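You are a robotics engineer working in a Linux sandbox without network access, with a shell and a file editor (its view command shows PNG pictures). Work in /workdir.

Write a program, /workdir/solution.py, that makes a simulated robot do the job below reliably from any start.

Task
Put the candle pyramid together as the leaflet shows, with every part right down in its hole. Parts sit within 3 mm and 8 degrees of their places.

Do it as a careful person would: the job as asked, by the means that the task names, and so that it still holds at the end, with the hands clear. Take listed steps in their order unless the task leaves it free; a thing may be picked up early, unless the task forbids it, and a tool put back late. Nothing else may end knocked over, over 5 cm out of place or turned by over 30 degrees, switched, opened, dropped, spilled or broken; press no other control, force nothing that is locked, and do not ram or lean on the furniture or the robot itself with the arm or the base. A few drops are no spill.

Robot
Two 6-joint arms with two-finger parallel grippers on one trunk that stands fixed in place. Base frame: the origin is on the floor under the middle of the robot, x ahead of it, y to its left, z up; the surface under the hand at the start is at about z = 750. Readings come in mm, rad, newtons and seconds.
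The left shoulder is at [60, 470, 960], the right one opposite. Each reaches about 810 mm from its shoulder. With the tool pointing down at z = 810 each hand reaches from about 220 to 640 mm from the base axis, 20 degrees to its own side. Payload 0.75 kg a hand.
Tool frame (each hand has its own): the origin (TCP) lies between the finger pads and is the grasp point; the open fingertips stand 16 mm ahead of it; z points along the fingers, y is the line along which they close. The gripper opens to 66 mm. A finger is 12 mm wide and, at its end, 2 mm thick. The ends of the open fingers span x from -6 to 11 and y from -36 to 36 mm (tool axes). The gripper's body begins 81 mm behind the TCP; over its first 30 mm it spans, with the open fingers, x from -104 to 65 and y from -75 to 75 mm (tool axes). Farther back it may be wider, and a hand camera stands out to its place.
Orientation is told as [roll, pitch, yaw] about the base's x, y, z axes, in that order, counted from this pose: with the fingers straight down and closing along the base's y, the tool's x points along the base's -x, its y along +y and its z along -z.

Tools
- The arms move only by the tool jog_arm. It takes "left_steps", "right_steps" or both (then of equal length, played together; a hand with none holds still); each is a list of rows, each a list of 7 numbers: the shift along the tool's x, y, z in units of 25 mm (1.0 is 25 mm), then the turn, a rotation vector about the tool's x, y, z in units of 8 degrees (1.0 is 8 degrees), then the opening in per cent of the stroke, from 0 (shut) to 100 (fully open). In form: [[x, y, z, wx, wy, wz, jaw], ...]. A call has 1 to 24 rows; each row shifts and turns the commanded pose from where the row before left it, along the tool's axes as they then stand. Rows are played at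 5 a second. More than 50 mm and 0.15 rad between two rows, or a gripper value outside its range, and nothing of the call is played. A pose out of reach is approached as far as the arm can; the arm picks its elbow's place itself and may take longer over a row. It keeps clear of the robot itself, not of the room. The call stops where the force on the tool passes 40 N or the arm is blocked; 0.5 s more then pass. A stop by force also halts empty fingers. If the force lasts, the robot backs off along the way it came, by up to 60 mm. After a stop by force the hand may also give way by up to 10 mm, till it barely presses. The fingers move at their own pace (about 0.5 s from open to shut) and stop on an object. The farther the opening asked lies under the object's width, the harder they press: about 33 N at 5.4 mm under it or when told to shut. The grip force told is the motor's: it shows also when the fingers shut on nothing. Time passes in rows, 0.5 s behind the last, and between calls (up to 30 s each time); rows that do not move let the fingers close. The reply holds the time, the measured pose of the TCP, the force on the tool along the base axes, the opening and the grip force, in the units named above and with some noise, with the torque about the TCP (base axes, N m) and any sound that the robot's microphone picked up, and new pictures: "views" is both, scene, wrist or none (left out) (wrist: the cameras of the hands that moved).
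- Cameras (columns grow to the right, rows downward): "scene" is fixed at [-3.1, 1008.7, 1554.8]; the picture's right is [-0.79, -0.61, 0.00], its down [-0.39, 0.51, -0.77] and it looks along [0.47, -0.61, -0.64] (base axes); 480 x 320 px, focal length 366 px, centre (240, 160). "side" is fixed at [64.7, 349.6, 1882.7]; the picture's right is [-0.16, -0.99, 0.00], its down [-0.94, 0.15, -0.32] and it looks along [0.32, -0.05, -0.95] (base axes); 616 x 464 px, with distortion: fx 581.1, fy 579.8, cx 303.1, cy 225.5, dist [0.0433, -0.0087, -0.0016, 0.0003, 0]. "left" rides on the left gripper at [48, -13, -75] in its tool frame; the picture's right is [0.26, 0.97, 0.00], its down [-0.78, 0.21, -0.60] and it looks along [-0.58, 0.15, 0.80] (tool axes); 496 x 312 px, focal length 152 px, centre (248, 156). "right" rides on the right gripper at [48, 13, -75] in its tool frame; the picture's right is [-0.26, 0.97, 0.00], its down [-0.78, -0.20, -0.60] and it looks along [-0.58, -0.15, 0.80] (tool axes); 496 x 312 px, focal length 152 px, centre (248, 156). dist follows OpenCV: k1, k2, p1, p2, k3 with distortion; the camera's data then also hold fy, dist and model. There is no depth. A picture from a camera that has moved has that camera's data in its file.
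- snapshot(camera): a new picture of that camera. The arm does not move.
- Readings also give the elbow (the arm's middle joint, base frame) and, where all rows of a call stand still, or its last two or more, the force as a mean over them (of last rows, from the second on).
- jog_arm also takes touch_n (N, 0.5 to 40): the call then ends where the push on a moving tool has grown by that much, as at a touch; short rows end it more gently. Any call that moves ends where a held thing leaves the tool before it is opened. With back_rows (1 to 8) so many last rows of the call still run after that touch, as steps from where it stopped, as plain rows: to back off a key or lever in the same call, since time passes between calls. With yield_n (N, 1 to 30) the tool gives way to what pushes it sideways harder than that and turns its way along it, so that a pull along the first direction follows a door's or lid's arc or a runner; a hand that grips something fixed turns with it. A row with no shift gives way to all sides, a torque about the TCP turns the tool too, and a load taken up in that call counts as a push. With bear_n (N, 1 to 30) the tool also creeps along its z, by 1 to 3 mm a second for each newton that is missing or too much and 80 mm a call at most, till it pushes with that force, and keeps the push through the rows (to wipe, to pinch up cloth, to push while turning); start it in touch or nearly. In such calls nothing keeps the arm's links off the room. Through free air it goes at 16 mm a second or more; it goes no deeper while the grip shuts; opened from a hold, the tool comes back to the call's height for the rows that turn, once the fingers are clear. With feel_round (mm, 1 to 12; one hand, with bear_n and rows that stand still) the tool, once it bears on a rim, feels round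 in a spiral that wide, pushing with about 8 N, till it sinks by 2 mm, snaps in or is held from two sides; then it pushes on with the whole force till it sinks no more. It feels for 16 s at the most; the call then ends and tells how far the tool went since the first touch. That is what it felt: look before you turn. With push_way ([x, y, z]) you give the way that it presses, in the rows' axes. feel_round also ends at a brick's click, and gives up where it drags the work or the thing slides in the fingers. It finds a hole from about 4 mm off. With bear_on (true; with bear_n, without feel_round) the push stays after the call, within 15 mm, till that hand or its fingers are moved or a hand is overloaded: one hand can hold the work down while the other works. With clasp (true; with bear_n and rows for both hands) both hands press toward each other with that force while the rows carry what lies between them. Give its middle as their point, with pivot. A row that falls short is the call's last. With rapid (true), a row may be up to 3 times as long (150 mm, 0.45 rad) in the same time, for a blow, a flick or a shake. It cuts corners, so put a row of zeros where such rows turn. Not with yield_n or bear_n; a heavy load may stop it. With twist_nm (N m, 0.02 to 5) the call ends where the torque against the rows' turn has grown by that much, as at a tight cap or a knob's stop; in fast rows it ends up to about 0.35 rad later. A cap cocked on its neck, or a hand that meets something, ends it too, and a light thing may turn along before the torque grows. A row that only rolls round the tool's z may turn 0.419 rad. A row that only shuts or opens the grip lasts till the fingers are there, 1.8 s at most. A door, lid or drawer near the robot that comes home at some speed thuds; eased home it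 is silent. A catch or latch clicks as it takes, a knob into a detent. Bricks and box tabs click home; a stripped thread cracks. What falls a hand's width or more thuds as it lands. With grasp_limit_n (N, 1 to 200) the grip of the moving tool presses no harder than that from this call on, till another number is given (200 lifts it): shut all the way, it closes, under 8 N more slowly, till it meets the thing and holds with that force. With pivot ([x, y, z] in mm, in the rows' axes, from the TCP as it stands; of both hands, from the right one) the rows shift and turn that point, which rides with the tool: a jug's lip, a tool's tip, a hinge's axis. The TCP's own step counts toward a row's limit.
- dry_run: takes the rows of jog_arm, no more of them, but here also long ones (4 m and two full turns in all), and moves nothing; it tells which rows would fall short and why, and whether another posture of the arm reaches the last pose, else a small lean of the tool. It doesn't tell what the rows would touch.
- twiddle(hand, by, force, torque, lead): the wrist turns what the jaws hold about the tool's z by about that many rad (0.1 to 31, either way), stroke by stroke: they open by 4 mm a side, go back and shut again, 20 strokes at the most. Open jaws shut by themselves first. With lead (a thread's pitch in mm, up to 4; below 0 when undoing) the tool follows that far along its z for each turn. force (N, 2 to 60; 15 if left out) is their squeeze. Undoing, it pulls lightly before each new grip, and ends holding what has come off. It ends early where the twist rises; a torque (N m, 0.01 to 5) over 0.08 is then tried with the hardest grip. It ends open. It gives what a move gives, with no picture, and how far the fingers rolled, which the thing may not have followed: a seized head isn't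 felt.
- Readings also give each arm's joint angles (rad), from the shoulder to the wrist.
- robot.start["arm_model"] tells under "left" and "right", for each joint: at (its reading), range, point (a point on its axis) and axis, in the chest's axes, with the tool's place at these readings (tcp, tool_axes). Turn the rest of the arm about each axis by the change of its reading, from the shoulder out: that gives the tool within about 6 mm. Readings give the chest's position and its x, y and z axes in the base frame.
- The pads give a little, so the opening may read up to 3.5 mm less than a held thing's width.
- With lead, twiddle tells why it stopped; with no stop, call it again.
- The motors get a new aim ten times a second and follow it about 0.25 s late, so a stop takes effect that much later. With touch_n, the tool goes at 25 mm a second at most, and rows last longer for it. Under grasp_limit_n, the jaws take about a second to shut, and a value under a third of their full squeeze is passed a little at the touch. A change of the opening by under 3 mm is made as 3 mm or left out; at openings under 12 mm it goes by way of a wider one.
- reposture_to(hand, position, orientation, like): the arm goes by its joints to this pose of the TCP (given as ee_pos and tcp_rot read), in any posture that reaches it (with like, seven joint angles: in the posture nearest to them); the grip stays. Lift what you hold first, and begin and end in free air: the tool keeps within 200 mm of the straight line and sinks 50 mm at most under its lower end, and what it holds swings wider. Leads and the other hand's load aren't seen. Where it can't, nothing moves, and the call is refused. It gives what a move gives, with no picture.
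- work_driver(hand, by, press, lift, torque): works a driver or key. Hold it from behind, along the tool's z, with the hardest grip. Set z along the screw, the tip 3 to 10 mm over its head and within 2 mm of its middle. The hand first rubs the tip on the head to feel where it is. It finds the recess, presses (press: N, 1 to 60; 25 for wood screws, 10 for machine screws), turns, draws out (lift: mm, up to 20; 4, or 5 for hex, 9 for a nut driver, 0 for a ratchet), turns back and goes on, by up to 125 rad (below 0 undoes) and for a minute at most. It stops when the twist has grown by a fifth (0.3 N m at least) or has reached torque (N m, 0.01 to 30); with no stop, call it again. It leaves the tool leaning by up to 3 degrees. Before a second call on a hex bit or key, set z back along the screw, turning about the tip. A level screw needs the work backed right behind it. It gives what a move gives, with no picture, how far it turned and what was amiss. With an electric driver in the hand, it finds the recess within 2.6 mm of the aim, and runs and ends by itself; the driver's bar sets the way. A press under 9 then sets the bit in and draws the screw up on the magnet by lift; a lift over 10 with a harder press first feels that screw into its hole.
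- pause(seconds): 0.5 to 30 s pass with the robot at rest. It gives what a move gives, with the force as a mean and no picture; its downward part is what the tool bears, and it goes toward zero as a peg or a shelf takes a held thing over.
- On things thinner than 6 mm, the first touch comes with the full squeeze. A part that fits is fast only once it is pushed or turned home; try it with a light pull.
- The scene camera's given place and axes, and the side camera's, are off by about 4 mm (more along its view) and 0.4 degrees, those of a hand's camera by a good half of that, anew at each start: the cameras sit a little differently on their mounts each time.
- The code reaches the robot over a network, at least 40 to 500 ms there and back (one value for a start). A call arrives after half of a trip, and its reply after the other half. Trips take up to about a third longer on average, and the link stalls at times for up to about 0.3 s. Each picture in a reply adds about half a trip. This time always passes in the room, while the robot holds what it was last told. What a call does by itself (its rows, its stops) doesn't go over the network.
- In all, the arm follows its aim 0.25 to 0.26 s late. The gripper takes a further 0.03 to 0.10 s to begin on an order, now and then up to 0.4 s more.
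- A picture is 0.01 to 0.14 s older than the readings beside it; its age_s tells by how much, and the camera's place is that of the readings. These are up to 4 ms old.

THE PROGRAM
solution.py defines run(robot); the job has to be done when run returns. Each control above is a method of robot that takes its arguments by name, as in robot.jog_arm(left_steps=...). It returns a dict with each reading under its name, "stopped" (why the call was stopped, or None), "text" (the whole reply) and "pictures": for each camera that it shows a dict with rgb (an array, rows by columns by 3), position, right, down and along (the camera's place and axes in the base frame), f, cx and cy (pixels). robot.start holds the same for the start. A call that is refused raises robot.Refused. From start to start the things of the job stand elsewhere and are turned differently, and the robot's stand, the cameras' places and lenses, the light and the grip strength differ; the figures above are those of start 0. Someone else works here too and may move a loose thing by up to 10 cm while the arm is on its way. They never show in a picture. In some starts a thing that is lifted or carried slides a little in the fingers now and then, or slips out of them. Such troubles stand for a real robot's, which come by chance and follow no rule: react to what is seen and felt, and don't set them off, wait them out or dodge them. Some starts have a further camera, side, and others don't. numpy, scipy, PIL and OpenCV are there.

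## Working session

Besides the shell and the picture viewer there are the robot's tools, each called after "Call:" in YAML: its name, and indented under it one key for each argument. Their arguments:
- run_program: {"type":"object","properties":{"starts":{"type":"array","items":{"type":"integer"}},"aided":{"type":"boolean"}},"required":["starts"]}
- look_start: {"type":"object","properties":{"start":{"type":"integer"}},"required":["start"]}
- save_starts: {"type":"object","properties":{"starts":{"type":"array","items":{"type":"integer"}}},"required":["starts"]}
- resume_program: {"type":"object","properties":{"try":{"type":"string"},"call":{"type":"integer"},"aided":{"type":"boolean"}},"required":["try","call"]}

Start 0 reads:
time: 0.0
left_ee_pos: [298.4, 294.4, 1135.1]
left_tcp_rot: [0.01, 0.016, -0.002]
left_force: [-0.4, -0.4, -0.1]
left_moment: [0.03, -0.01, 0.0]
left_gripper_width: 66.0
left_finger_force: 0.1
left_joint angles: [0.635, -0.171, 0.0, 1.508, 0.002, 1.822, 0.634]
left_elbow: [66.0, 465.0, 1266.0]
right_ee_pos: [285.5, -40.2, 1079.5]
right_tcp_rot: [-0.019, 0.011, 0.007]
right_force: [1.0, -0.5, -0.6]
right_moment: [0.02, 0.05, 0.04]
right_gripper_width: 66.0
right_finger_force: 0.1
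right_joint angles: [1.087, 0.534, 0.0, 0.728, 0.0, 1.902, 1.079]
right_elbow: [154.9, -288.9, 1188.0]
chest position: [0.2, -0.1, 960.0]
chest axes: [[1.0, -0.0002, 0.0], [0.0002, 1.0, 0.0], [0.0, 0.0, 1.0]]
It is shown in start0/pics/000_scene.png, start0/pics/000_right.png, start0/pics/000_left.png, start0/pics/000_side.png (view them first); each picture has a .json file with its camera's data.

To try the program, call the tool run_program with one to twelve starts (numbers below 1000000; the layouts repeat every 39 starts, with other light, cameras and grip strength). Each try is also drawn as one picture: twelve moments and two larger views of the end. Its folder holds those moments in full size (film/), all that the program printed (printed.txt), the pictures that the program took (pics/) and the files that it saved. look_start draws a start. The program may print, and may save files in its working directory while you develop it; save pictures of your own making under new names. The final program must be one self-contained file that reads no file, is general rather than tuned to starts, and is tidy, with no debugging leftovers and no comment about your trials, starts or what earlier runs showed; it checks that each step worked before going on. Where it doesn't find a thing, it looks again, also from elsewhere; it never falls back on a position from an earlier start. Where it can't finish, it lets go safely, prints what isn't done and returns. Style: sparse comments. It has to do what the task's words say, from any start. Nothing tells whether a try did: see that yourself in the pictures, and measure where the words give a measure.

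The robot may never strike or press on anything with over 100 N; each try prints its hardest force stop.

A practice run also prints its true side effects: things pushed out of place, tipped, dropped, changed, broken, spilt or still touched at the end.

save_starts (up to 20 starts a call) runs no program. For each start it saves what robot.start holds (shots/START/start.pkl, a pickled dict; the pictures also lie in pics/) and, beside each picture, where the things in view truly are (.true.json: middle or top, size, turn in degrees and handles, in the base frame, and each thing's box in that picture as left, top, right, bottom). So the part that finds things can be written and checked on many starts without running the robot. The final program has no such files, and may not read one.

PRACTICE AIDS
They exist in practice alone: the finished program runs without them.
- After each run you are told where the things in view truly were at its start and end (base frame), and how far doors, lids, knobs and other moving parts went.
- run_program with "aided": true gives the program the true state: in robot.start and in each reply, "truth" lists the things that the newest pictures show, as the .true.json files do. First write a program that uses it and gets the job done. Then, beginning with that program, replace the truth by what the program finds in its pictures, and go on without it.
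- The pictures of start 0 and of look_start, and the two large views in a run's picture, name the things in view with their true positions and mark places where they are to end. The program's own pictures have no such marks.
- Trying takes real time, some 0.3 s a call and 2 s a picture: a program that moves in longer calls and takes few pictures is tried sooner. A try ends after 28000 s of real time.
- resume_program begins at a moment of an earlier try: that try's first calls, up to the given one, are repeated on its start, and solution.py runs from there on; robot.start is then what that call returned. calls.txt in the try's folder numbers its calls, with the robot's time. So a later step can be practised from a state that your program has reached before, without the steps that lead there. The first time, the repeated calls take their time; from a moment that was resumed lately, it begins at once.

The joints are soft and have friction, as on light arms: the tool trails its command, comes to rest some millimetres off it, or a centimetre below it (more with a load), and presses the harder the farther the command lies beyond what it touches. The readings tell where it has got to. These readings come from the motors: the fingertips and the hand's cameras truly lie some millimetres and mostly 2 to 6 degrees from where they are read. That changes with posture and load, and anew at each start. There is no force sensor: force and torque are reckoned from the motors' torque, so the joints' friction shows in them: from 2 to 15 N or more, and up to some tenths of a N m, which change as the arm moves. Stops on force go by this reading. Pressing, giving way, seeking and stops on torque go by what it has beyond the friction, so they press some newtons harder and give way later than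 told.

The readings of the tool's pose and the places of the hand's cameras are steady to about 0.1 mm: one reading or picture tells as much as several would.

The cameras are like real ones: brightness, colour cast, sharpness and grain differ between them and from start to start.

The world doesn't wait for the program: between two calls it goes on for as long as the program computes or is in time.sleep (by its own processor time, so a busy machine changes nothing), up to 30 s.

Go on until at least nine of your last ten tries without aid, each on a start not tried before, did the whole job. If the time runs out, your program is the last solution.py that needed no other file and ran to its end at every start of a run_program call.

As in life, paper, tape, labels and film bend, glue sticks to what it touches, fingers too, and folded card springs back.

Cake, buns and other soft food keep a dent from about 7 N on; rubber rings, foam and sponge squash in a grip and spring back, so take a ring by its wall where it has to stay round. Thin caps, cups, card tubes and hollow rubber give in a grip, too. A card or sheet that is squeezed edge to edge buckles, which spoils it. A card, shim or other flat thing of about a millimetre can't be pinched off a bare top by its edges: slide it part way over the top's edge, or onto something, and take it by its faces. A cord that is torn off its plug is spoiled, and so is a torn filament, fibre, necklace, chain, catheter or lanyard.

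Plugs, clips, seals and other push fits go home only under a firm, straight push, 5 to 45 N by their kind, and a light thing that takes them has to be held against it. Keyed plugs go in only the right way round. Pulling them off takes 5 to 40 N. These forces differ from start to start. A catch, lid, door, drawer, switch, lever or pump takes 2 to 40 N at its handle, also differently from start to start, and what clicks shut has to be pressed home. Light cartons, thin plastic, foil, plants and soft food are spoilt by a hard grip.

```bash
cd /workdir; ls -laR . | head -50; for f in start0/pics/*.json; do echo $f; cat $f; echo; done; nproc; free -g; python3 -c "import cv2, numpy, scipy, sys; print(cv2.__version__, numpy.__version__, scipy.__version__, sys.version)"
```

```text
.:
total 16
drwxr-xr-x  4 agent agent 4096 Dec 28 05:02 .
drwxr-xr-x 22 root  root  4096 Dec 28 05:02 ..
drwxr-xr-x  2 agent agent 4096 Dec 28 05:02 pics
drwxr-xr-x  3 agent agent 4096 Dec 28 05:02 start0

./pics:
total 8
drwxr-xr-x 2 agent agent 4096 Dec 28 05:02 .
drwxr-xr-x 4 agent agent 4096 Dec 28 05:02 ..

./start0:
total 12
drwxr-xr-x 3 agent agent 4096 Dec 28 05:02 .
drwxr-xr-x 4 agent agent 4096 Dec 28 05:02 ..
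drwxr-xr-x 2 agent agent 4096 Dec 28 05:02 pics

./start0/pics:
total 1224
drwxr-xr-x 2 agent agent   4096 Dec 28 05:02 .
drwxr-xr-x 3 agent agent   4096 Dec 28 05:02 ..
-rw-r--r-- 1 agent agent    195 Jan  1  1970 000_left.json
-rw-r--r-- 1 agent agent 268816 Jan  1  1970 000_left.png
-rw-r--r-- 1 agent agent    197 Jan  1  1970 000_right.json
-rw-r--r-- 1 agent agent 221335 Jan  1  1970 000_right.png
-rw-r--r-- 1 agent agent    197 Jan  1  1970 000_scene.json
-rw-r--r-- 1 agent agent 291387 Jan  1  1970 000_scene.png
-rw-r--r-- 1 agent agent    274 Jan  1  1970 000_side.json
-rw-r--r-- 1 agent agent 436162 Jan  1  1970 000_side.png
start0/pics/000_left.json
{"position": [251.2, 281.2, 1210.5], "right": [-0.2557, 0.9667, 0.0123], "down": [0.785, 0.2002, 0.5861], "along": [0.5641, 0.1596, -0.8102], "f": 151.5, "cx": 248.0, "cy": 156.0, "age_s": 0.017}
start0/pics/000_right.json
{"position": [237.7, -26.0, 1154.2], "right": [0.2474, 0.9686, -0.0234], "down": [0.784, -0.1859, 0.5924], "along": [0.5694, -0.1649, -0.8053], "f": 151.5, "cx": 248.0, "cy": 156.0, "age_s": 0.025}
start0/pics/000_scene.json
{"position": [-3.1, 1008.7, 1554.8], "right": [-0.7926, -0.6098, 0.0], "down": [-0.3917, 0.5091, -0.7664], "along": [0.4673, -0.6075, -0.6423], "f": 365.8, "cx": 240.0, "cy": 160.0, "age_s": 0.024}
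start0/pics/000_side.json
{"position": [64.7, 349.6, 1882.7], "right": [-0.1563, -0.9877, 0.0], "down": [-0.9355, 0.148, -0.3208], "along": [0.3169, -0.0501, -0.9471], "f": 581.1, "cx": 303.1, "cy": 225.5, "fy": 579.8, "dist": [0.0433, -0.0087, -0.0016, 0.0003, 0], "model": "radial", "age_s": 0.045}
2
               total        used        free      shared  buff/cache   available
Mem:               3           0           3           0           0           3
Swap:              0           0           0
4.12.0 2.3.5 1.16.1 3.13.15 (main, Aug  5 2026, 12:25:43) [GCC 15.3.0]
```

View /workdir/start0/pics/000_scene.png

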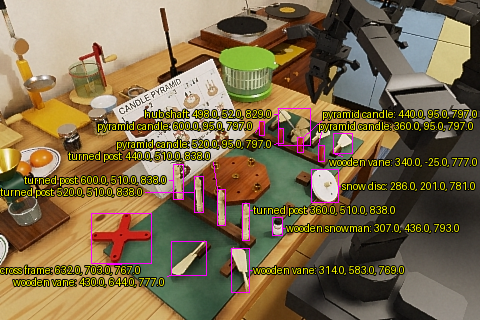

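View /workdir/start0/pics/000_side.png

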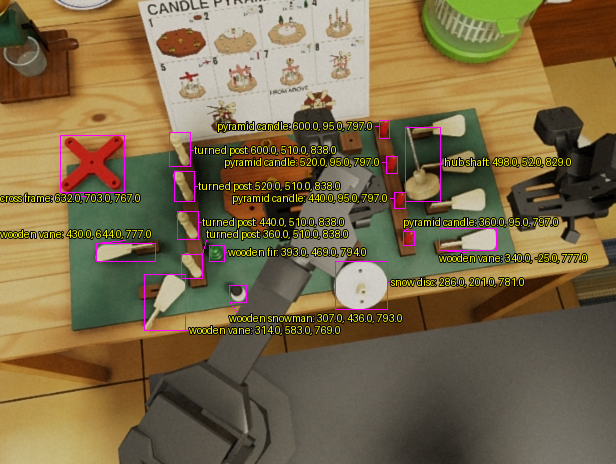

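View /workdir/start0/pics/000_left.png

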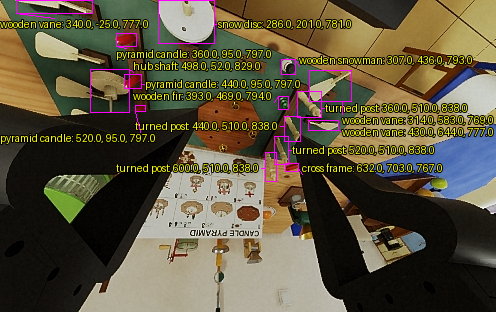

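View /workdir/start0/pics/000_right.png

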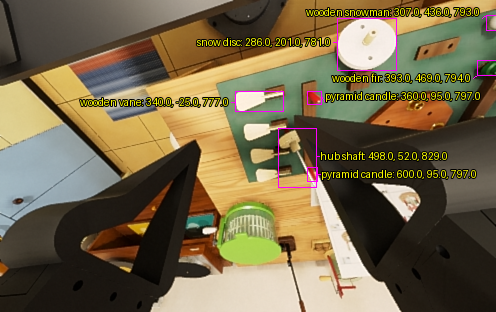

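Call:
save_starts:
  starts: [0,1,2,3,4,5,6,7,8,9,10,11,12,13,14,15,16,17,18,19]

```text
shots/0: start.pkl, pics/000_scene.true.json, pics/000_right.true.json, pics/000_left.true.json, pics/000_side.true.json
shots/1: start.pkl, pics/000_scene.true.json, pics/000_right.true.json, pics/000_left.true.json, pics/000_side.true.json
shots/2: start.pkl, pics/000_scene.true.json, pics/000_right.true.json, pics/000_left.true.json, pics/000_side.true.json
shots/3: start.pkl, pics/000_scene.true.json, pics/000_right.true.json, pics/000_left.true.json, pics/000_side.true.json
shots/4: start.pkl, pics/000_scene.true.json, pics/000_right.true.json, pics/000_left.true.json, pics/000_side.true.json
shots/5: start.pkl, pics/000_scene.true.json, pics/000_right.true.json, pics/000_left.true.json, pics/000_side.true.json
shots/6: start.pkl, pics/000_scene.true.json, pics/000_right.true.json, pics/000_left.true.json, pics/000_side.true.json
shots/7: start.pkl, pics/000_scene.true.json, pics/000_right.true.json, pics/000_left.true.json, pics/000_side.true.json
shots/8: start.pkl, pics/000_scene.true.json, pics/000_right.true.json, pics/000_left.true.json, pics/000_side.true.json
shots/9: start.pkl, pics/000_scene.true.json, pics/000_right.true.json, pics/000_left.true.json, pics/000_side.true.json
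shots/10: start.pkl, pics/000_scene.true.json, pics/000_right.true.json, pics/000_left.true.json, pics/000_side.true.json
shots/11: start.pkl, pics/000_scene.true.json, pics/000_right.true.json, pics/000_left.true.json, pics/000_side.true.json
shots/12: start.pkl, pics/000_scene.true.json, pics/000_right.true.json, pics/000_left.true.json, pics/000_side.true.json
shots/13: start.pkl, pics/000_scene.true.json, pics/000_right.true.json, pics/000_left.true.json, pics/000_side.true.json
shots/14: start.pkl, pics/000_scene.true.json, pics/000_right.true.json, pics/000_left.true.json, pics/000_side.true.json
shots/15: start.pkl, pics/000_scene.true.json, pics/000_right.true.json, pics/000_left.true.json, pics/000_side.true.json
shots/16: start.pkl, pics/000_scene.true.json, pics/000_right.true.json, pics/000_left.true.json, pics/000_side.true.json
shots/17: start.pkl, pics/000_scene.true.json, pics/000_right.true.json, pics/000_left.true.json, pics/000_side.true.json
shots/18: start.pkl, pics/000_scene.true.json, pics/000_right.true.json, pics/000_left.true.json, pics/000_side.true.json
shots/19: start.pkl, pics/000_scene.true.json, pics/000_right.true.json, pics/000_left.true.json, pics/000_side.true.json
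```

```bash
cd /workdir; ls -R shots/0; python3 -c "
import pickle, json
d=pickle.load(open('shots/0/start.pkl','rb'))
for k,v in d.items():
    if k=='pictures':
        for c,p in v.items(): print(c,{a:(b if a!='rgb' else b.shape) for a,b in p.items()})
    else: print(k, v)
"; for c in scene side left right; do echo $c; cat shots/0/pics/000_$c.true.json; echo; done
```

```text
shots/0:
pics
start.pkl

shots/0/pics:
000_left.json
000_left.png
000_left.true.json
000_right.json
000_right.png
000_right.true.json
000_scene.json
000_scene.png
000_scene.true.json
000_side.json
000_side.png
000_side.true.json
stopped None
text time: 0.0
left_ee_pos: [298.4, 294.4, 1135.1]
left_tcp_rot: [0.01, 0.016, -0.002]
left_force: [-0.4, -0.4, -0.1]
left_moment: [0.03, -0.01, 0.0]
left_gripper_width: 66.0
left_finger_force: 0.1
left_joint angles: [0.635, -0.171, 0.0, 1.508, 0.002, 1.822, 0.634]
left_elbow: [66.0, 465.0, 1266.0]
right_ee_pos: [285.5, -40.2, 1079.5]
right_tcp_rot: [-0.019, 0.011, 0.007]
right_force: [1.0, -0.5, -0.6]
right_moment: [0.02, 0.05, 0.04]
right_gripper_width: 66.0
right_finger_force: 0.1
right_joint angles: [1.087, 0.534, 0.0, 0.728, 0.0, 1.902, 1.079]
right_elbow: [154.9, -288.9, 1188.0]
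chest position: [0.2, -0.1, 960.0]
chest axes: [[1.0, -0.0002, 0.0], [0.0002, 1.0, 0.0], [0.0, 0.0, 1.0]]
time 0.0
left_ee_pos [298.4, 294.4, 1135.1]
left_tcp_rot [0.01, 0.016, -0.002]
left_force [-0.4, -0.4, -0.1]
left_moment [0.03, -0.01, 0.0]
left_gripper_width 66.0
left_finger_force 0.1
left_joint angles [0.635, -0.171, 0.0, 1.508, 0.002, 1.822, 0.634]
left_elbow [66.0, 465.0, 1266.0]
right_ee_pos [285.5, -40.2, 1079.5]
right_tcp_rot [-0.019, 0.011, 0.007]
right_force [1.0, -0.5, -0.6]
right_moment [0.02, 0.05, 0.04]
right_gripper_width 66.0
right_finger_force 0.1
right_joint angles [1.087, 0.534, 0.0, 0.728, 0.0, 1.902, 1.079]
right_elbow [154.9, -288.9, 1188.0]
chest position [0.2, -0.1, 960.0]
chest axes [[1.0, -0.0002, 0.0], [0.0002, 1.0, 0.0], [0.0, 0.0, 1.0]]
scene {'position': array([  -3.1, 1008.7, 1554.8]), 'right': array([-0.7926, -0.6098,  0.    ]), 'down': array([-0.3917,  0.5091, -0.7664]), 'along': array([ 0.4673, -0.6075, -0.6423]), 'f': 365.8, 'cx': 240.0, 'cy': 160.0, 'age_s': 0.024, 'rgb': (320, 480, 3)}
right {'position': array([ 237.7,  -26. , 1154.2]), 'right': array([ 0.2474,  0.9686, -0.0234]), 'down': array([ 0.784 , -0.1859,  0.5924]), 'along': array([ 0.5694, -0.1649, -0.8053]), 'f': 151.5, 'cx': 248.0, 'cy': 156.0, 'age_s': 0.025, 'rgb': (312, 496, 3)}
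left {'position': array([ 251.2,  281.2, 1210.5]), 'right': array([-0.2557,  0.9667,  0.0123]), 'down': array([0.785 , 0.2002, 0.5861]), 'along': array([ 0.5641,  0.1596, -0.8102]), 'f': 151.5, 'cx': 248.0, 'cy': 156.0, 'age_s': 0.017, 'rgb': (312, 496, 3)}
side {'position': array([  64.7,  349.6, 1882.7]), 'right': array([-0.1563, -0.9877,  0.    ]), 'down': array([-0.9355,  0.148 , -0.3208]), 'along': array([ 0.3169, -0.0501, -0.9471]), 'f': 581.1, 'cx': 303.1, 'cy': 225.5, 'fy': 579.8, 'dist': array([ 0.0433, -0.0087, -0.0016,  0.0003,  0.    ]), 'model': 'radial', 'age_s': 0.045, 'rgb': (464, 616, 3)}
arm_model {'left': {'at': [0.6346, -0.17017, 0.0, 1.50849, 0.00122, 1.8223, 0.63338], 'range': [[-3.05433, 3.05433], [-1.81514, 1.22173], [0.0, 0.0], [0.03491, 3.10669], [-3.05433, 3.05433], [-1.8326, 2.19911], [-3.05433, 3.05433]], 'point': [[60.0, 470.0, -48.0], [60.0, 470.0, 0.0], [60.0, 470.0, 0.0], [66.3, 465.3, 305.8], [223.1, 349.9, 351.8], [301.4, 292.3, 374.9], [299.8, 293.3, 270.2]], 'axis': [[0.0, 0.0, -1.0], [0.5929, 0.8053, 0.0], [0.0, 0.0, 0.0], [0.5929, 0.8053, 0.0], [-0.7836, 0.5769, -0.2305], [0.5931, 0.8051, -0.0011], [0.0159, -0.0103, 0.9998]], 'slides': [False, False, False, False, False, False, False], 'tcp': [298.3, 294.3, 175.2], 'tool_axes': [[-0.9999, 0.0007, 0.0151], [0.0009, 0.9999, 0.0103], [-0.0151, 0.0103, -0.9998]]}, 'right': {'at': [1.08786, 0.53442, 0.0, 0.72728, 0.0007, 1.90241, 1.07914], 'range': [[-3.05433, 3.05433], [-1.81514, 1.22173], [0.0, 0.0], [0.03491, 3.10669], [-3.05433, 3.05433], [-1.8326, 2.19911], [-3.05433, 3.05433]], 'point': [[60.0, -470.0, -48.1], [60.0, -470.0, 0.0], [60.0, -470.0, 0.0], [154.8, -289.3, 227.8], [243.2, -120.6, 288.7], [287.5, -36.2, 319.1], [286.3, -38.3, 214.4]], 'axis': [[0.0, 0.0, 1.0], [-0.8856, 0.4644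, 0.0], [0.0, 0.0, 0.0], [-0.8856, 0.4644, 0.0], [0.4424, 0.8436, 0.3042], [-0.8857, 0.4643, 0.0006], [-0.011, -0.0196, -0.9997]], 'slides': [False, False, False, False, False, False, False], 'tcp': [285.4, -40.1, 119.4], 'tool_axes': [[-0.9999, -0.0079, 0.0103], [-0.0081, 0.9998, -0.0196], [-0.0102, -0.0196, -0.9998]]}}
scene
{"time_s": 0.0, "things": [{"name": "snow disc", "centre": [286.0, 201.0, 781.0], "size": [102.0, 102.0, 49.0], "yaw": 177.0, "tilt": 43, "foot_top_z": [728.0, 835.0], "box": [311, 169, 338, 202]}, {"name": "wooden fir", "centre": [393.0, 469.0, 794.0], "size": [27.0, 26.0, 65.0], "yaw": 58.0, "tilt": 0, "foot_top_z": [762.0, 827.0]}, {"name": "wooden snowman", "centre": [307.0, 436.0, 793.0], "size": [27.0, 26.0, 63.0], "yaw": 161.0, "tilt": 0, "foot_top_z": [762.0, 825.0], "box": [272, 217, 282, 235]}, {"name": "turned post", "centre": [360.0, 510.0, 838.0], "size": [17.0, 16.0, 143.0], "yaw": -90.0, "tilt": 0, "foot_top_z": [767.0, 910.0], "box": [242, 203, 249, 240]}, {"name": "pyramid candle", "centre": [360.0, 95.0, 797.0], "size": [14.0, 14.0, 71.0], "yaw": -90.0, "tilt": 0, "foot_top_z": [762.0, 833.0], "box": [318, 145, 324, 161]}, {"name": "turned post", "centre": [440.0, 510.0, 838.0], "size": [17.0, 16.0, 143.0], "yaw": -90.0, "tilt": 0, "foot_top_z": [767.0, 910.0], "box": [217, 189, 225, 225]}, {"name": "pyramid candle", "centre": [440.0, 95.0, 797.0], "size": [14.0, 14.0, 71.0], "yaw": -90.0, "tilt": 0, "foot_top_z": [762.0, 833.0], "box": [297, 137, 303, 152]}, {"name": "turned post", "centre": [520.0, 510.0, 838.0], "size": [17.0, 16.0, 143.0], "yaw": -90.0, "tilt": 0, "foot_top_z": [767.0, 910.0], "box": [194, 176, 203, 212]}, {"name": "pyramid candle", "centre": [520.0, 95.0, 797.0], "size": [14.0, 14.0, 71.0], "yaw": -89.0, "tilt":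 0, "foot_top_z": [762.0, 833.0], "box": [278, 128, 283, 143]}, {"name": "turned post", "centre": [600.0, 510.0, 838.0], "size": [17.0, 16.0, 143.0], "yaw": -90.0, "tilt": 0, "foot_top_z": [767.0, 910.0], "box": [173, 164, 183, 199]}, {"name": "pyramid candle", "centre": [600.0, 95.0, 797.0], "size": [14.0, 14.0, 71.0], "yaw": -90.0, "tilt": 0, "foot_top_z": [762.0, 833.0], "box": [259, 121, 264, 135]}, {"name": "cross frame", "centre": [632.0, 703.0, 767.0], "size": [118.0, 118.0, 11.0], "yaw": 174.0, "tilt": 0, "foot_top_z": [762.0, 773.0], "box": [91, 213, 151, 263]}, {"name": "hub shaft", "centre": [498.0, 52.0, 829.0], "size": [68.0, 67.0, 173.0], "yaw": -39.0, "tilt": 139, "foot_top_z": [733.0, 926.0], "box": [278, 108, 310, 145]}, {"name": "wooden vane", "centre": [314.0, 583.0, 769.0], "size": [112.0, 40.0, 33.0], "yaw": -39.0, "tilt": 2, "foot_top_z": [750.0, 788.0], "box": [231, 248, 249, 292]}, {"name": "wooden vane", "centre": [430.0, 644.0, 777.0], "size": [112.0, 40.0, 33.0], "yaw": 90.0, "tilt": 4, "foot_top_z": [757.0, 797.0], "box": [171, 241, 206, 275]}, {"name": "wooden vane", "centre": [340.0, -25.0, 777.0], "size": [112.0, 40.0, 33.0], "yaw": -90.0, "tilt": 4, "foot_top_z": [757.0, 797.0], "box": [333, 133, 352, 153]}]}
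side
{"time_s": 0.0, "things": [{"name": "snow disc", "centre": [286.0, 201.0, 781.0], "size": [102.0, 102.0, 49.0], "yaw": 177.0, "tilt": 43, "foot_top_z": [728.0, 835.0], "box": [335, 261, 387, 309]}, {"name": "wooden fir", "centre": [393.0, 469.0, 794.0], "size": [27.0, 26.0, 65.0], "yaw": 58.0, "tilt": 0, "foot_top_z": [762.0, 827.0], "box": [209, 245, 224, 261]}, {"name": "wooden snowman", "centre": [307.0, 436.0, 793.0], "size": [27.0, 26.0, 63.0], "yaw": 161.0, "tilt": 0, "foot_top_z": [762.0, 825.0], "box": [229, 285, 246, 302]}, {"name": "turned post", "centre": [360.0, 510.0, 838.0], "size": [17.0, 16.0, 143.0], "yaw": -90.0, "tilt": 0, "foot_top_z": [767.0, 910.0], "box": [181, 254, 202, 278]}, {"name": "pyramid candle", "centre": [360.0, 95.0, 797.0], "size": [14.0, 14.0, 71.0], "yaw": -90.0, "tilt": 0, "foot_top_z": [762.0, 833.0], "box": [403, 231, 414, 245]}, {"name": "turned post", "centre": [440.0, 510.0, 838.0], "size": [17.0, 16.0, 143.0], "yaw": -90.0, "tilt": 0, "foot_top_z": [767.0, 910.0], "box": [177, 211, 198, 239]}, {"name": "pyramid candle", "centre": [440.0, 95.0, 797.0], "size": [14.0, 14.0, 71.0], "yaw": -90.0, "tilt": 0, "foot_top_z": [762.0, 833.0], "box": [394, 192, 405, 208]}, {"name": "turned post", "centre": [520.0, 510.0, 838.0], "size": [17.0, 16.0, 143.0], "yaw": -90.0, "tilt": 0, "foot_top_z": [767.0, 910.0], "box": [174, 171, 194, 201]}, {"name": "pyramid candle", "centre": [520.0, 95.0, 797.0], "size": [14.0, 14.0, 71.0], "yaw": -89.0, "tilt": 0, "foot_top_z": [762.0, 833.0], "box": [386, 156, 397, 173]}, {"name": "turned post", "centre": [600.0, 510.0, 838.0], "size": [17.0, 16.0, 143.0], "yaw": -90.0, "tilt": 0, "foot_top_z": [767.0, 910.0], "box": [169, 132, 190, 166]}, {"name": "pyramid candle", "centre": [600.0, 95.0, 797.0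], "size": [14.0, 14.0, 71.0], "yaw": -90.0, "tilt": 0, "foot_top_z": [762.0, 833.0], "box": [379, 120, 389, 138]}, {"name": "cross frame", "centre": [632.0, 703.0, 767.0], "size": [118.0, 118.0, 11.0], "yaw": 174.0, "tilt": 0, "foot_top_z": [762.0, 773.0], "box": [60, 135, 124, 192]}, {"name": "hub shaft", "centre": [498.0, 52.0, 829.0], "size": [68.0, 67.0, 173.0], "yaw": -39.0, "tilt": 139, "foot_top_z": [733.0, 926.0], "box": [405, 127, 440, 201]}, {"name": "wooden vane", "centre": [314.0, 583.0, 769.0], "size": [112.0, 40.0, 33.0], "yaw": -39.0, "tilt": 2, "foot_top_z": [750.0, 788.0], "box": [144, 274, 185, 330]}, {"name": "wooden vane", "centre": [430.0, 644.0, 777.0], "size": [112.0, 40.0, 33.0], "yaw": 90.0, "tilt": 4, "foot_top_z": [757.0, 797.0], "box": [96, 243, 155, 261]}, {"name": "wooden vane", "centre": [340.0, -25.0, 777.0], "size": [112.0, 40.0, 33.0], "yaw": -90.0, "tilt": 4, "foot_top_z": [757.0, 797.0], "box": [439, 228, 496, 250]}]}
left
{"time_s": 0.0, "things": [{"name": "snow disc", "centre": [286.0, 201.0, 781.0], "size": [102.0, 102.0, 49.0], "yaw": 177.0, "tilt": 43, "foot_top_z": [728.0, 835.0], "box": [158, 0, 214, 43]}, {"name": "wooden fir", "centre": [393.0, 469.0, 794.0], "size": [27.0, 26.0, 65.0], "yaw": 58.0, "tilt": 0, "foot_top_z": [762.0, 827.0], "box": [278, 96, 288, 109]}, {"name": "wooden snowman", "centre": [307.0, 436.0, 793.0], "size": [27.0, 26.0, 63.0], "yaw": 161.0, "tilt": 0, "foot_top_z": [762.0, 825.0], "box": [281, 59, 295, 74]}, {"name": "turned post", "centre": [360.0, 510.0, 838.0], "size": [17.0, 16.0, 143.0], "yaw": -90.0, "tilt": 0, "foot_top_z": [767.0, 910.0], "box": [297, 91, 321, 117]}, {"name": "pyramid candle", "centre": [360.0, 95.0, 797.0], "size": [14.0, 14.0, 71.0], "yaw": -90.0, "tilt": 0, "foot_top_z":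 [762.0, 833.0], "box": [116, 33, 136, 46]}, {"name": "turned post", "centre": [440.0, 510.0, 838.0], "size": [17.0, 16.0, 143.0], "yaw": -90.0, "tilt": 0, "foot_top_z": [767.0, 910.0], "box": [284, 116, 300, 141]}, {"name": "pyramid candle", "centre": [440.0, 95.0, 797.0], "size": [14.0, 14.0, 71.0], "yaw": -90.0, "tilt": 0, "foot_top_z": [762.0, 833.0], "box": [124, 74, 141, 88]}, {"name": "turned post", "centre": [520.0, 510.0, 838.0], "size": [17.0, 16.0, 143.0], "yaw": -90.0, "tilt": 0, "foot_top_z": [767.0, 910.0], "box": [274, 136, 288, 164]}, {"name": "pyramid candle", "centre": [520.0, 95.0, 797.0], "size": [14.0, 14.0, 71.0], "yaw": -89.0, "tilt": 0, "foot_top_z": [762.0, 833.0], "box": [135, 105, 145, 111]}, {"name": "turned post", "centre": [600.0, 510.0, 838.0], "size": [17.0, 16.0, 143.0], "yaw": -90.0, "tilt": 0, "foot_top_z": [767.0, 910.0], "box": [265, 152, 276, 181]}, {"name": "pyramid candle", "centre": [600.0, 95.0, 797.0], "size": [14.0, 14.0, 71.0], "yaw": -90.0, "tilt": 0, "foot_top_z": [762.0, 833.0]}, {"name": "cross frame", "centre": [632.0, 703.0, 767.0], "size": [118.0, 118.0, 11.0], "yaw": 174.0, "tilt": 0, "foot_top_z": [762.0, 773.0], "box": [285, 163, 298, 171]}, {"name": "hub shaft", "centre": [498.0, 52.0, 829.0], "size": [68.0, 67.0, 173.0], "yaw": -39.0, "tilt": 139, "foot_top_z": [733.0, 926.0], "box": [90, 69, 129, 112]}, {"name": "wooden vane", "centre": [314.0, 583.0, 769.0], "size": [112.0, 40.0, 33.0], "yaw": -39.0, "tilt": 2, "foot_top_z": [750.0, 788.0], "box": [309, 70, 351, 101]}, {"name": "wooden vane", "centre": [430.0, 644.0, 777.0], "size": [112.0, 40.0, 33.0], "yaw": 90.0, "tilt": 4, "foot_top_z": [757.0, 797.0], "box": [308, 120, 338, 130]}, {"name": "wooden vane", "centre": [340.0, -25.0, 777.0], "size": [112.0, 40.0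, 33.0], "yaw": -90.0, "tilt": 4, "foot_top_z": [757.0, 797.0], "box": [16, 0, 92, 13]}]}
right
{"time_s": 0.0, "things": [{"name": "snow disc", "centre": [286.0, 201.0, 781.0], "size": [102.0, 102.0, 49.0], "yaw": 177.0, "tilt": 43, "foot_top_z": [728.0, 835.0], "box": [337, 18, 396, 70]}, {"name": "wooden fir", "centre": [393.0, 469.0, 794.0], "size": [27.0, 26.0, 65.0], "yaw": 58.0, "tilt": 0, "foot_top_z": [762.0, 827.0], "box": [477, 60, 496, 75]}, {"name": "wooden snowman", "centre": [307.0, 436.0, 793.0], "size": [27.0, 26.0, 63.0], "yaw": 161.0, "tilt": 0, "foot_top_z": [762.0, 825.0], "box": [486, 15, 496, 30]}, {"name": "turned post", "centre": [360.0, 510.0, 838.0], "size": [17.0, 16.0, 143.0], "yaw": -90.0, "tilt": 0, "foot_top_z": [767.0, 910.0]}, {"name": "pyramid candle", "centre": [360.0, 95.0, 797.0], "size": [14.0, 14.0, 71.0], "yaw": -90.0, "tilt": 0, "foot_top_z": [762.0, 833.0], "box": [307, 91, 321, 104]}, {"name": "turned post", "centre": [440.0, 510.0, 838.0], "size": [17.0, 16.0, 143.0], "yaw": -90.0, "tilt": 0, "foot_top_z": [767.0, 910.0]}, {"name": "pyramid candle", "centre": [440.0, 95.0, 797.0], "size": [14.0, 14.0, 71.0], "yaw": -90.0, "tilt": 0, "foot_top_z": [762.0, 833.0]}, {"name": "turned post", "centre": [520.0, 510.0, 838.0], "size": [17.0, 16.0, 143.0], "yaw": -90.0, "tilt": 0, "foot_top_z": [767.0, 910.0]}, {"name": "pyramid candle", "centre": [520.0, 95.0, 797.0], "size": [14.0, 14.0, 71.0], "yaw": -89.0, "tilt": 0, "foot_top_z": [762.0, 833.0]}, {"name": "turned post", "centre": [600.0, 510.0, 838.0], "size": [17.0, 16.0, 143.0], "yaw": -90.0, "tilt": 0, "foot_top_z": [767.0, 910.0]}, {"name": "pyramid candle", "centre": [600.0, 95.0, 797.0], "size": [14.0, 14.0, 71.0], "yaw": -90.0, "tilt": 0, "foot_top_z": [762.0, 833.0], "box":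 [307, 167, 317, 181]}, {"name": "cross frame", "centre": [632.0, 703.0, 767.0], "size": [118.0, 118.0, 11.0], "yaw": 174.0, "tilt": 0, "foot_top_z": [762.0, 773.0]}, {"name": "hub shaft", "centre": [498.0, 52.0, 829.0], "size": [68.0, 67.0, 173.0], "yaw": -39.0, "tilt": 139, "foot_top_z": [733.0, 926.0], "box": [278, 128, 316, 187]}, {"name": "wooden vane", "centre": [314.0, 583.0, 769.0], "size": [112.0, 40.0, 33.0], "yaw": -39.0, "tilt": 2, "foot_top_z": [750.0, 788.0]}, {"name": "wooden vane", "centre": [430.0, 644.0, 777.0], "size": [112.0, 40.0, 33.0], "yaw": 90.0, "tilt": 4, "foot_top_z": [757.0, 797.0]}, {"name": "wooden vane", "centre": [340.0, -25.0, 777.0], "size": [112.0, 40.0, 33.0], "yaw": -90.0, "tilt": 4, "foot_top_z": [757.0, 797.0], "box": [235, 91, 283, 111]}]}
```

Call:
save_starts:
  starts: [20,21,22,23,24,25,26,27,28,29,30,31,32,33,34,35,36,37,38]

```text
shots/20: start.pkl, pics/000_scene.true.json, pics/000_right.true.json, pics/000_left.true.json, pics/000_side.true.json
shots/21: start.pkl, pics/000_scene.true.json, pics/000_right.true.json, pics/000_left.true.json, pics/000_side.true.json
shots/22: start.pkl, pics/000_scene.true.json, pics/000_right.true.json, pics/000_left.true.json, pics/000_side.true.json
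shots/23: start.pkl, pics/000_scene.true.json, pics/000_right.true.json, pics/000_left.true.json, pics/000_side.true.json
shots/24: start.pkl, pics/000_scene.true.json, pics/000_right.true.json, pics/000_left.true.json, pics/000_side.true.json
shots/25: start.pkl, pics/000_scene.true.json, pics/000_right.true.json, pics/000_left.true.json, pics/000_side.true.json
shots/26: start.pkl, pics/000_scene.true.json, pics/000_right.true.json, pics/000_left.true.json, pics/000_side.true.json
shots/27: start.pkl, pics/000_scene.true.json, pics/000_right.true.json, pics/000_left.true.json, pics/000_side.true.json
shots/28: start.pkl, pics/000_scene.true.json, pics/000_right.true.json, pics/000_left.true.json, pics/000_side.true.json
shots/29: start.pkl, pics/000_scene.true.json, pics/000_right.true.json, pics/000_left.true.json, pics/000_side.true.json
shots/30: start.pkl, pics/000_scene.true.json, pics/000_right.true.json, pics/000_left.true.json, pics/000_side.true.json
shots/31: start.pkl, pics/000_scene.true.json, pics/000_right.true.json, pics/000_left.true.json, pics/000_side.true.json
shots/32: start.pkl, pics/000_scene.true.json, pics/000_right.true.json, pics/000_left.true.json, pics/000_side.true.json
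shots/33: start.pkl, pics/000_scene.true.json, pics/000_right.true.json, pics/000_left.true.json, pics/000_side.true.json
shots/34: start.pkl, pics/000_scene.true.json, pics/000_right.true.json, pics/000_left.true.json, pics/000_side.true.json
shots/35: start.pkl, pics/000_scene.true.json, pics/000_right.true.json, pics/000_left.true.json, pics/000_side.true.json
shots/36: start.pkl, pics/000_scene.true.json, pics/000_right.true.json, pics/000_left.true.json, pics/000_side.true.json
shots/37: start.pkl, pics/000_scene.true.json, pics/000_right.true.json, pics/000_left.true.json, pics/000_side.true.json
shots/38: start.pkl, pics/000_scene.true.json, pics/000_right.true.json, pics/000_left.true.json, pics/000_side.true.json
```

```bash
cd /workdir; mkdir -p v; python3 -c "
import cv2
im=cv2.imread('shots/0/pics/000_side.png')
cv2.imwrite('v/a.png', cv2.resize(im[0:340,40:540],None,fx=3,fy=3,interpolation=cv2.INTER_CUBIC))
im=cv2.imread('shots/0/pics/000_scene.png')
cv2.imwrite('v/b.png', cv2.resize(im[40:320,70:380],None,fx=4,fy=4,interpolation=cv2.INTER_CUBIC))
"
```

```text
(no output)
```

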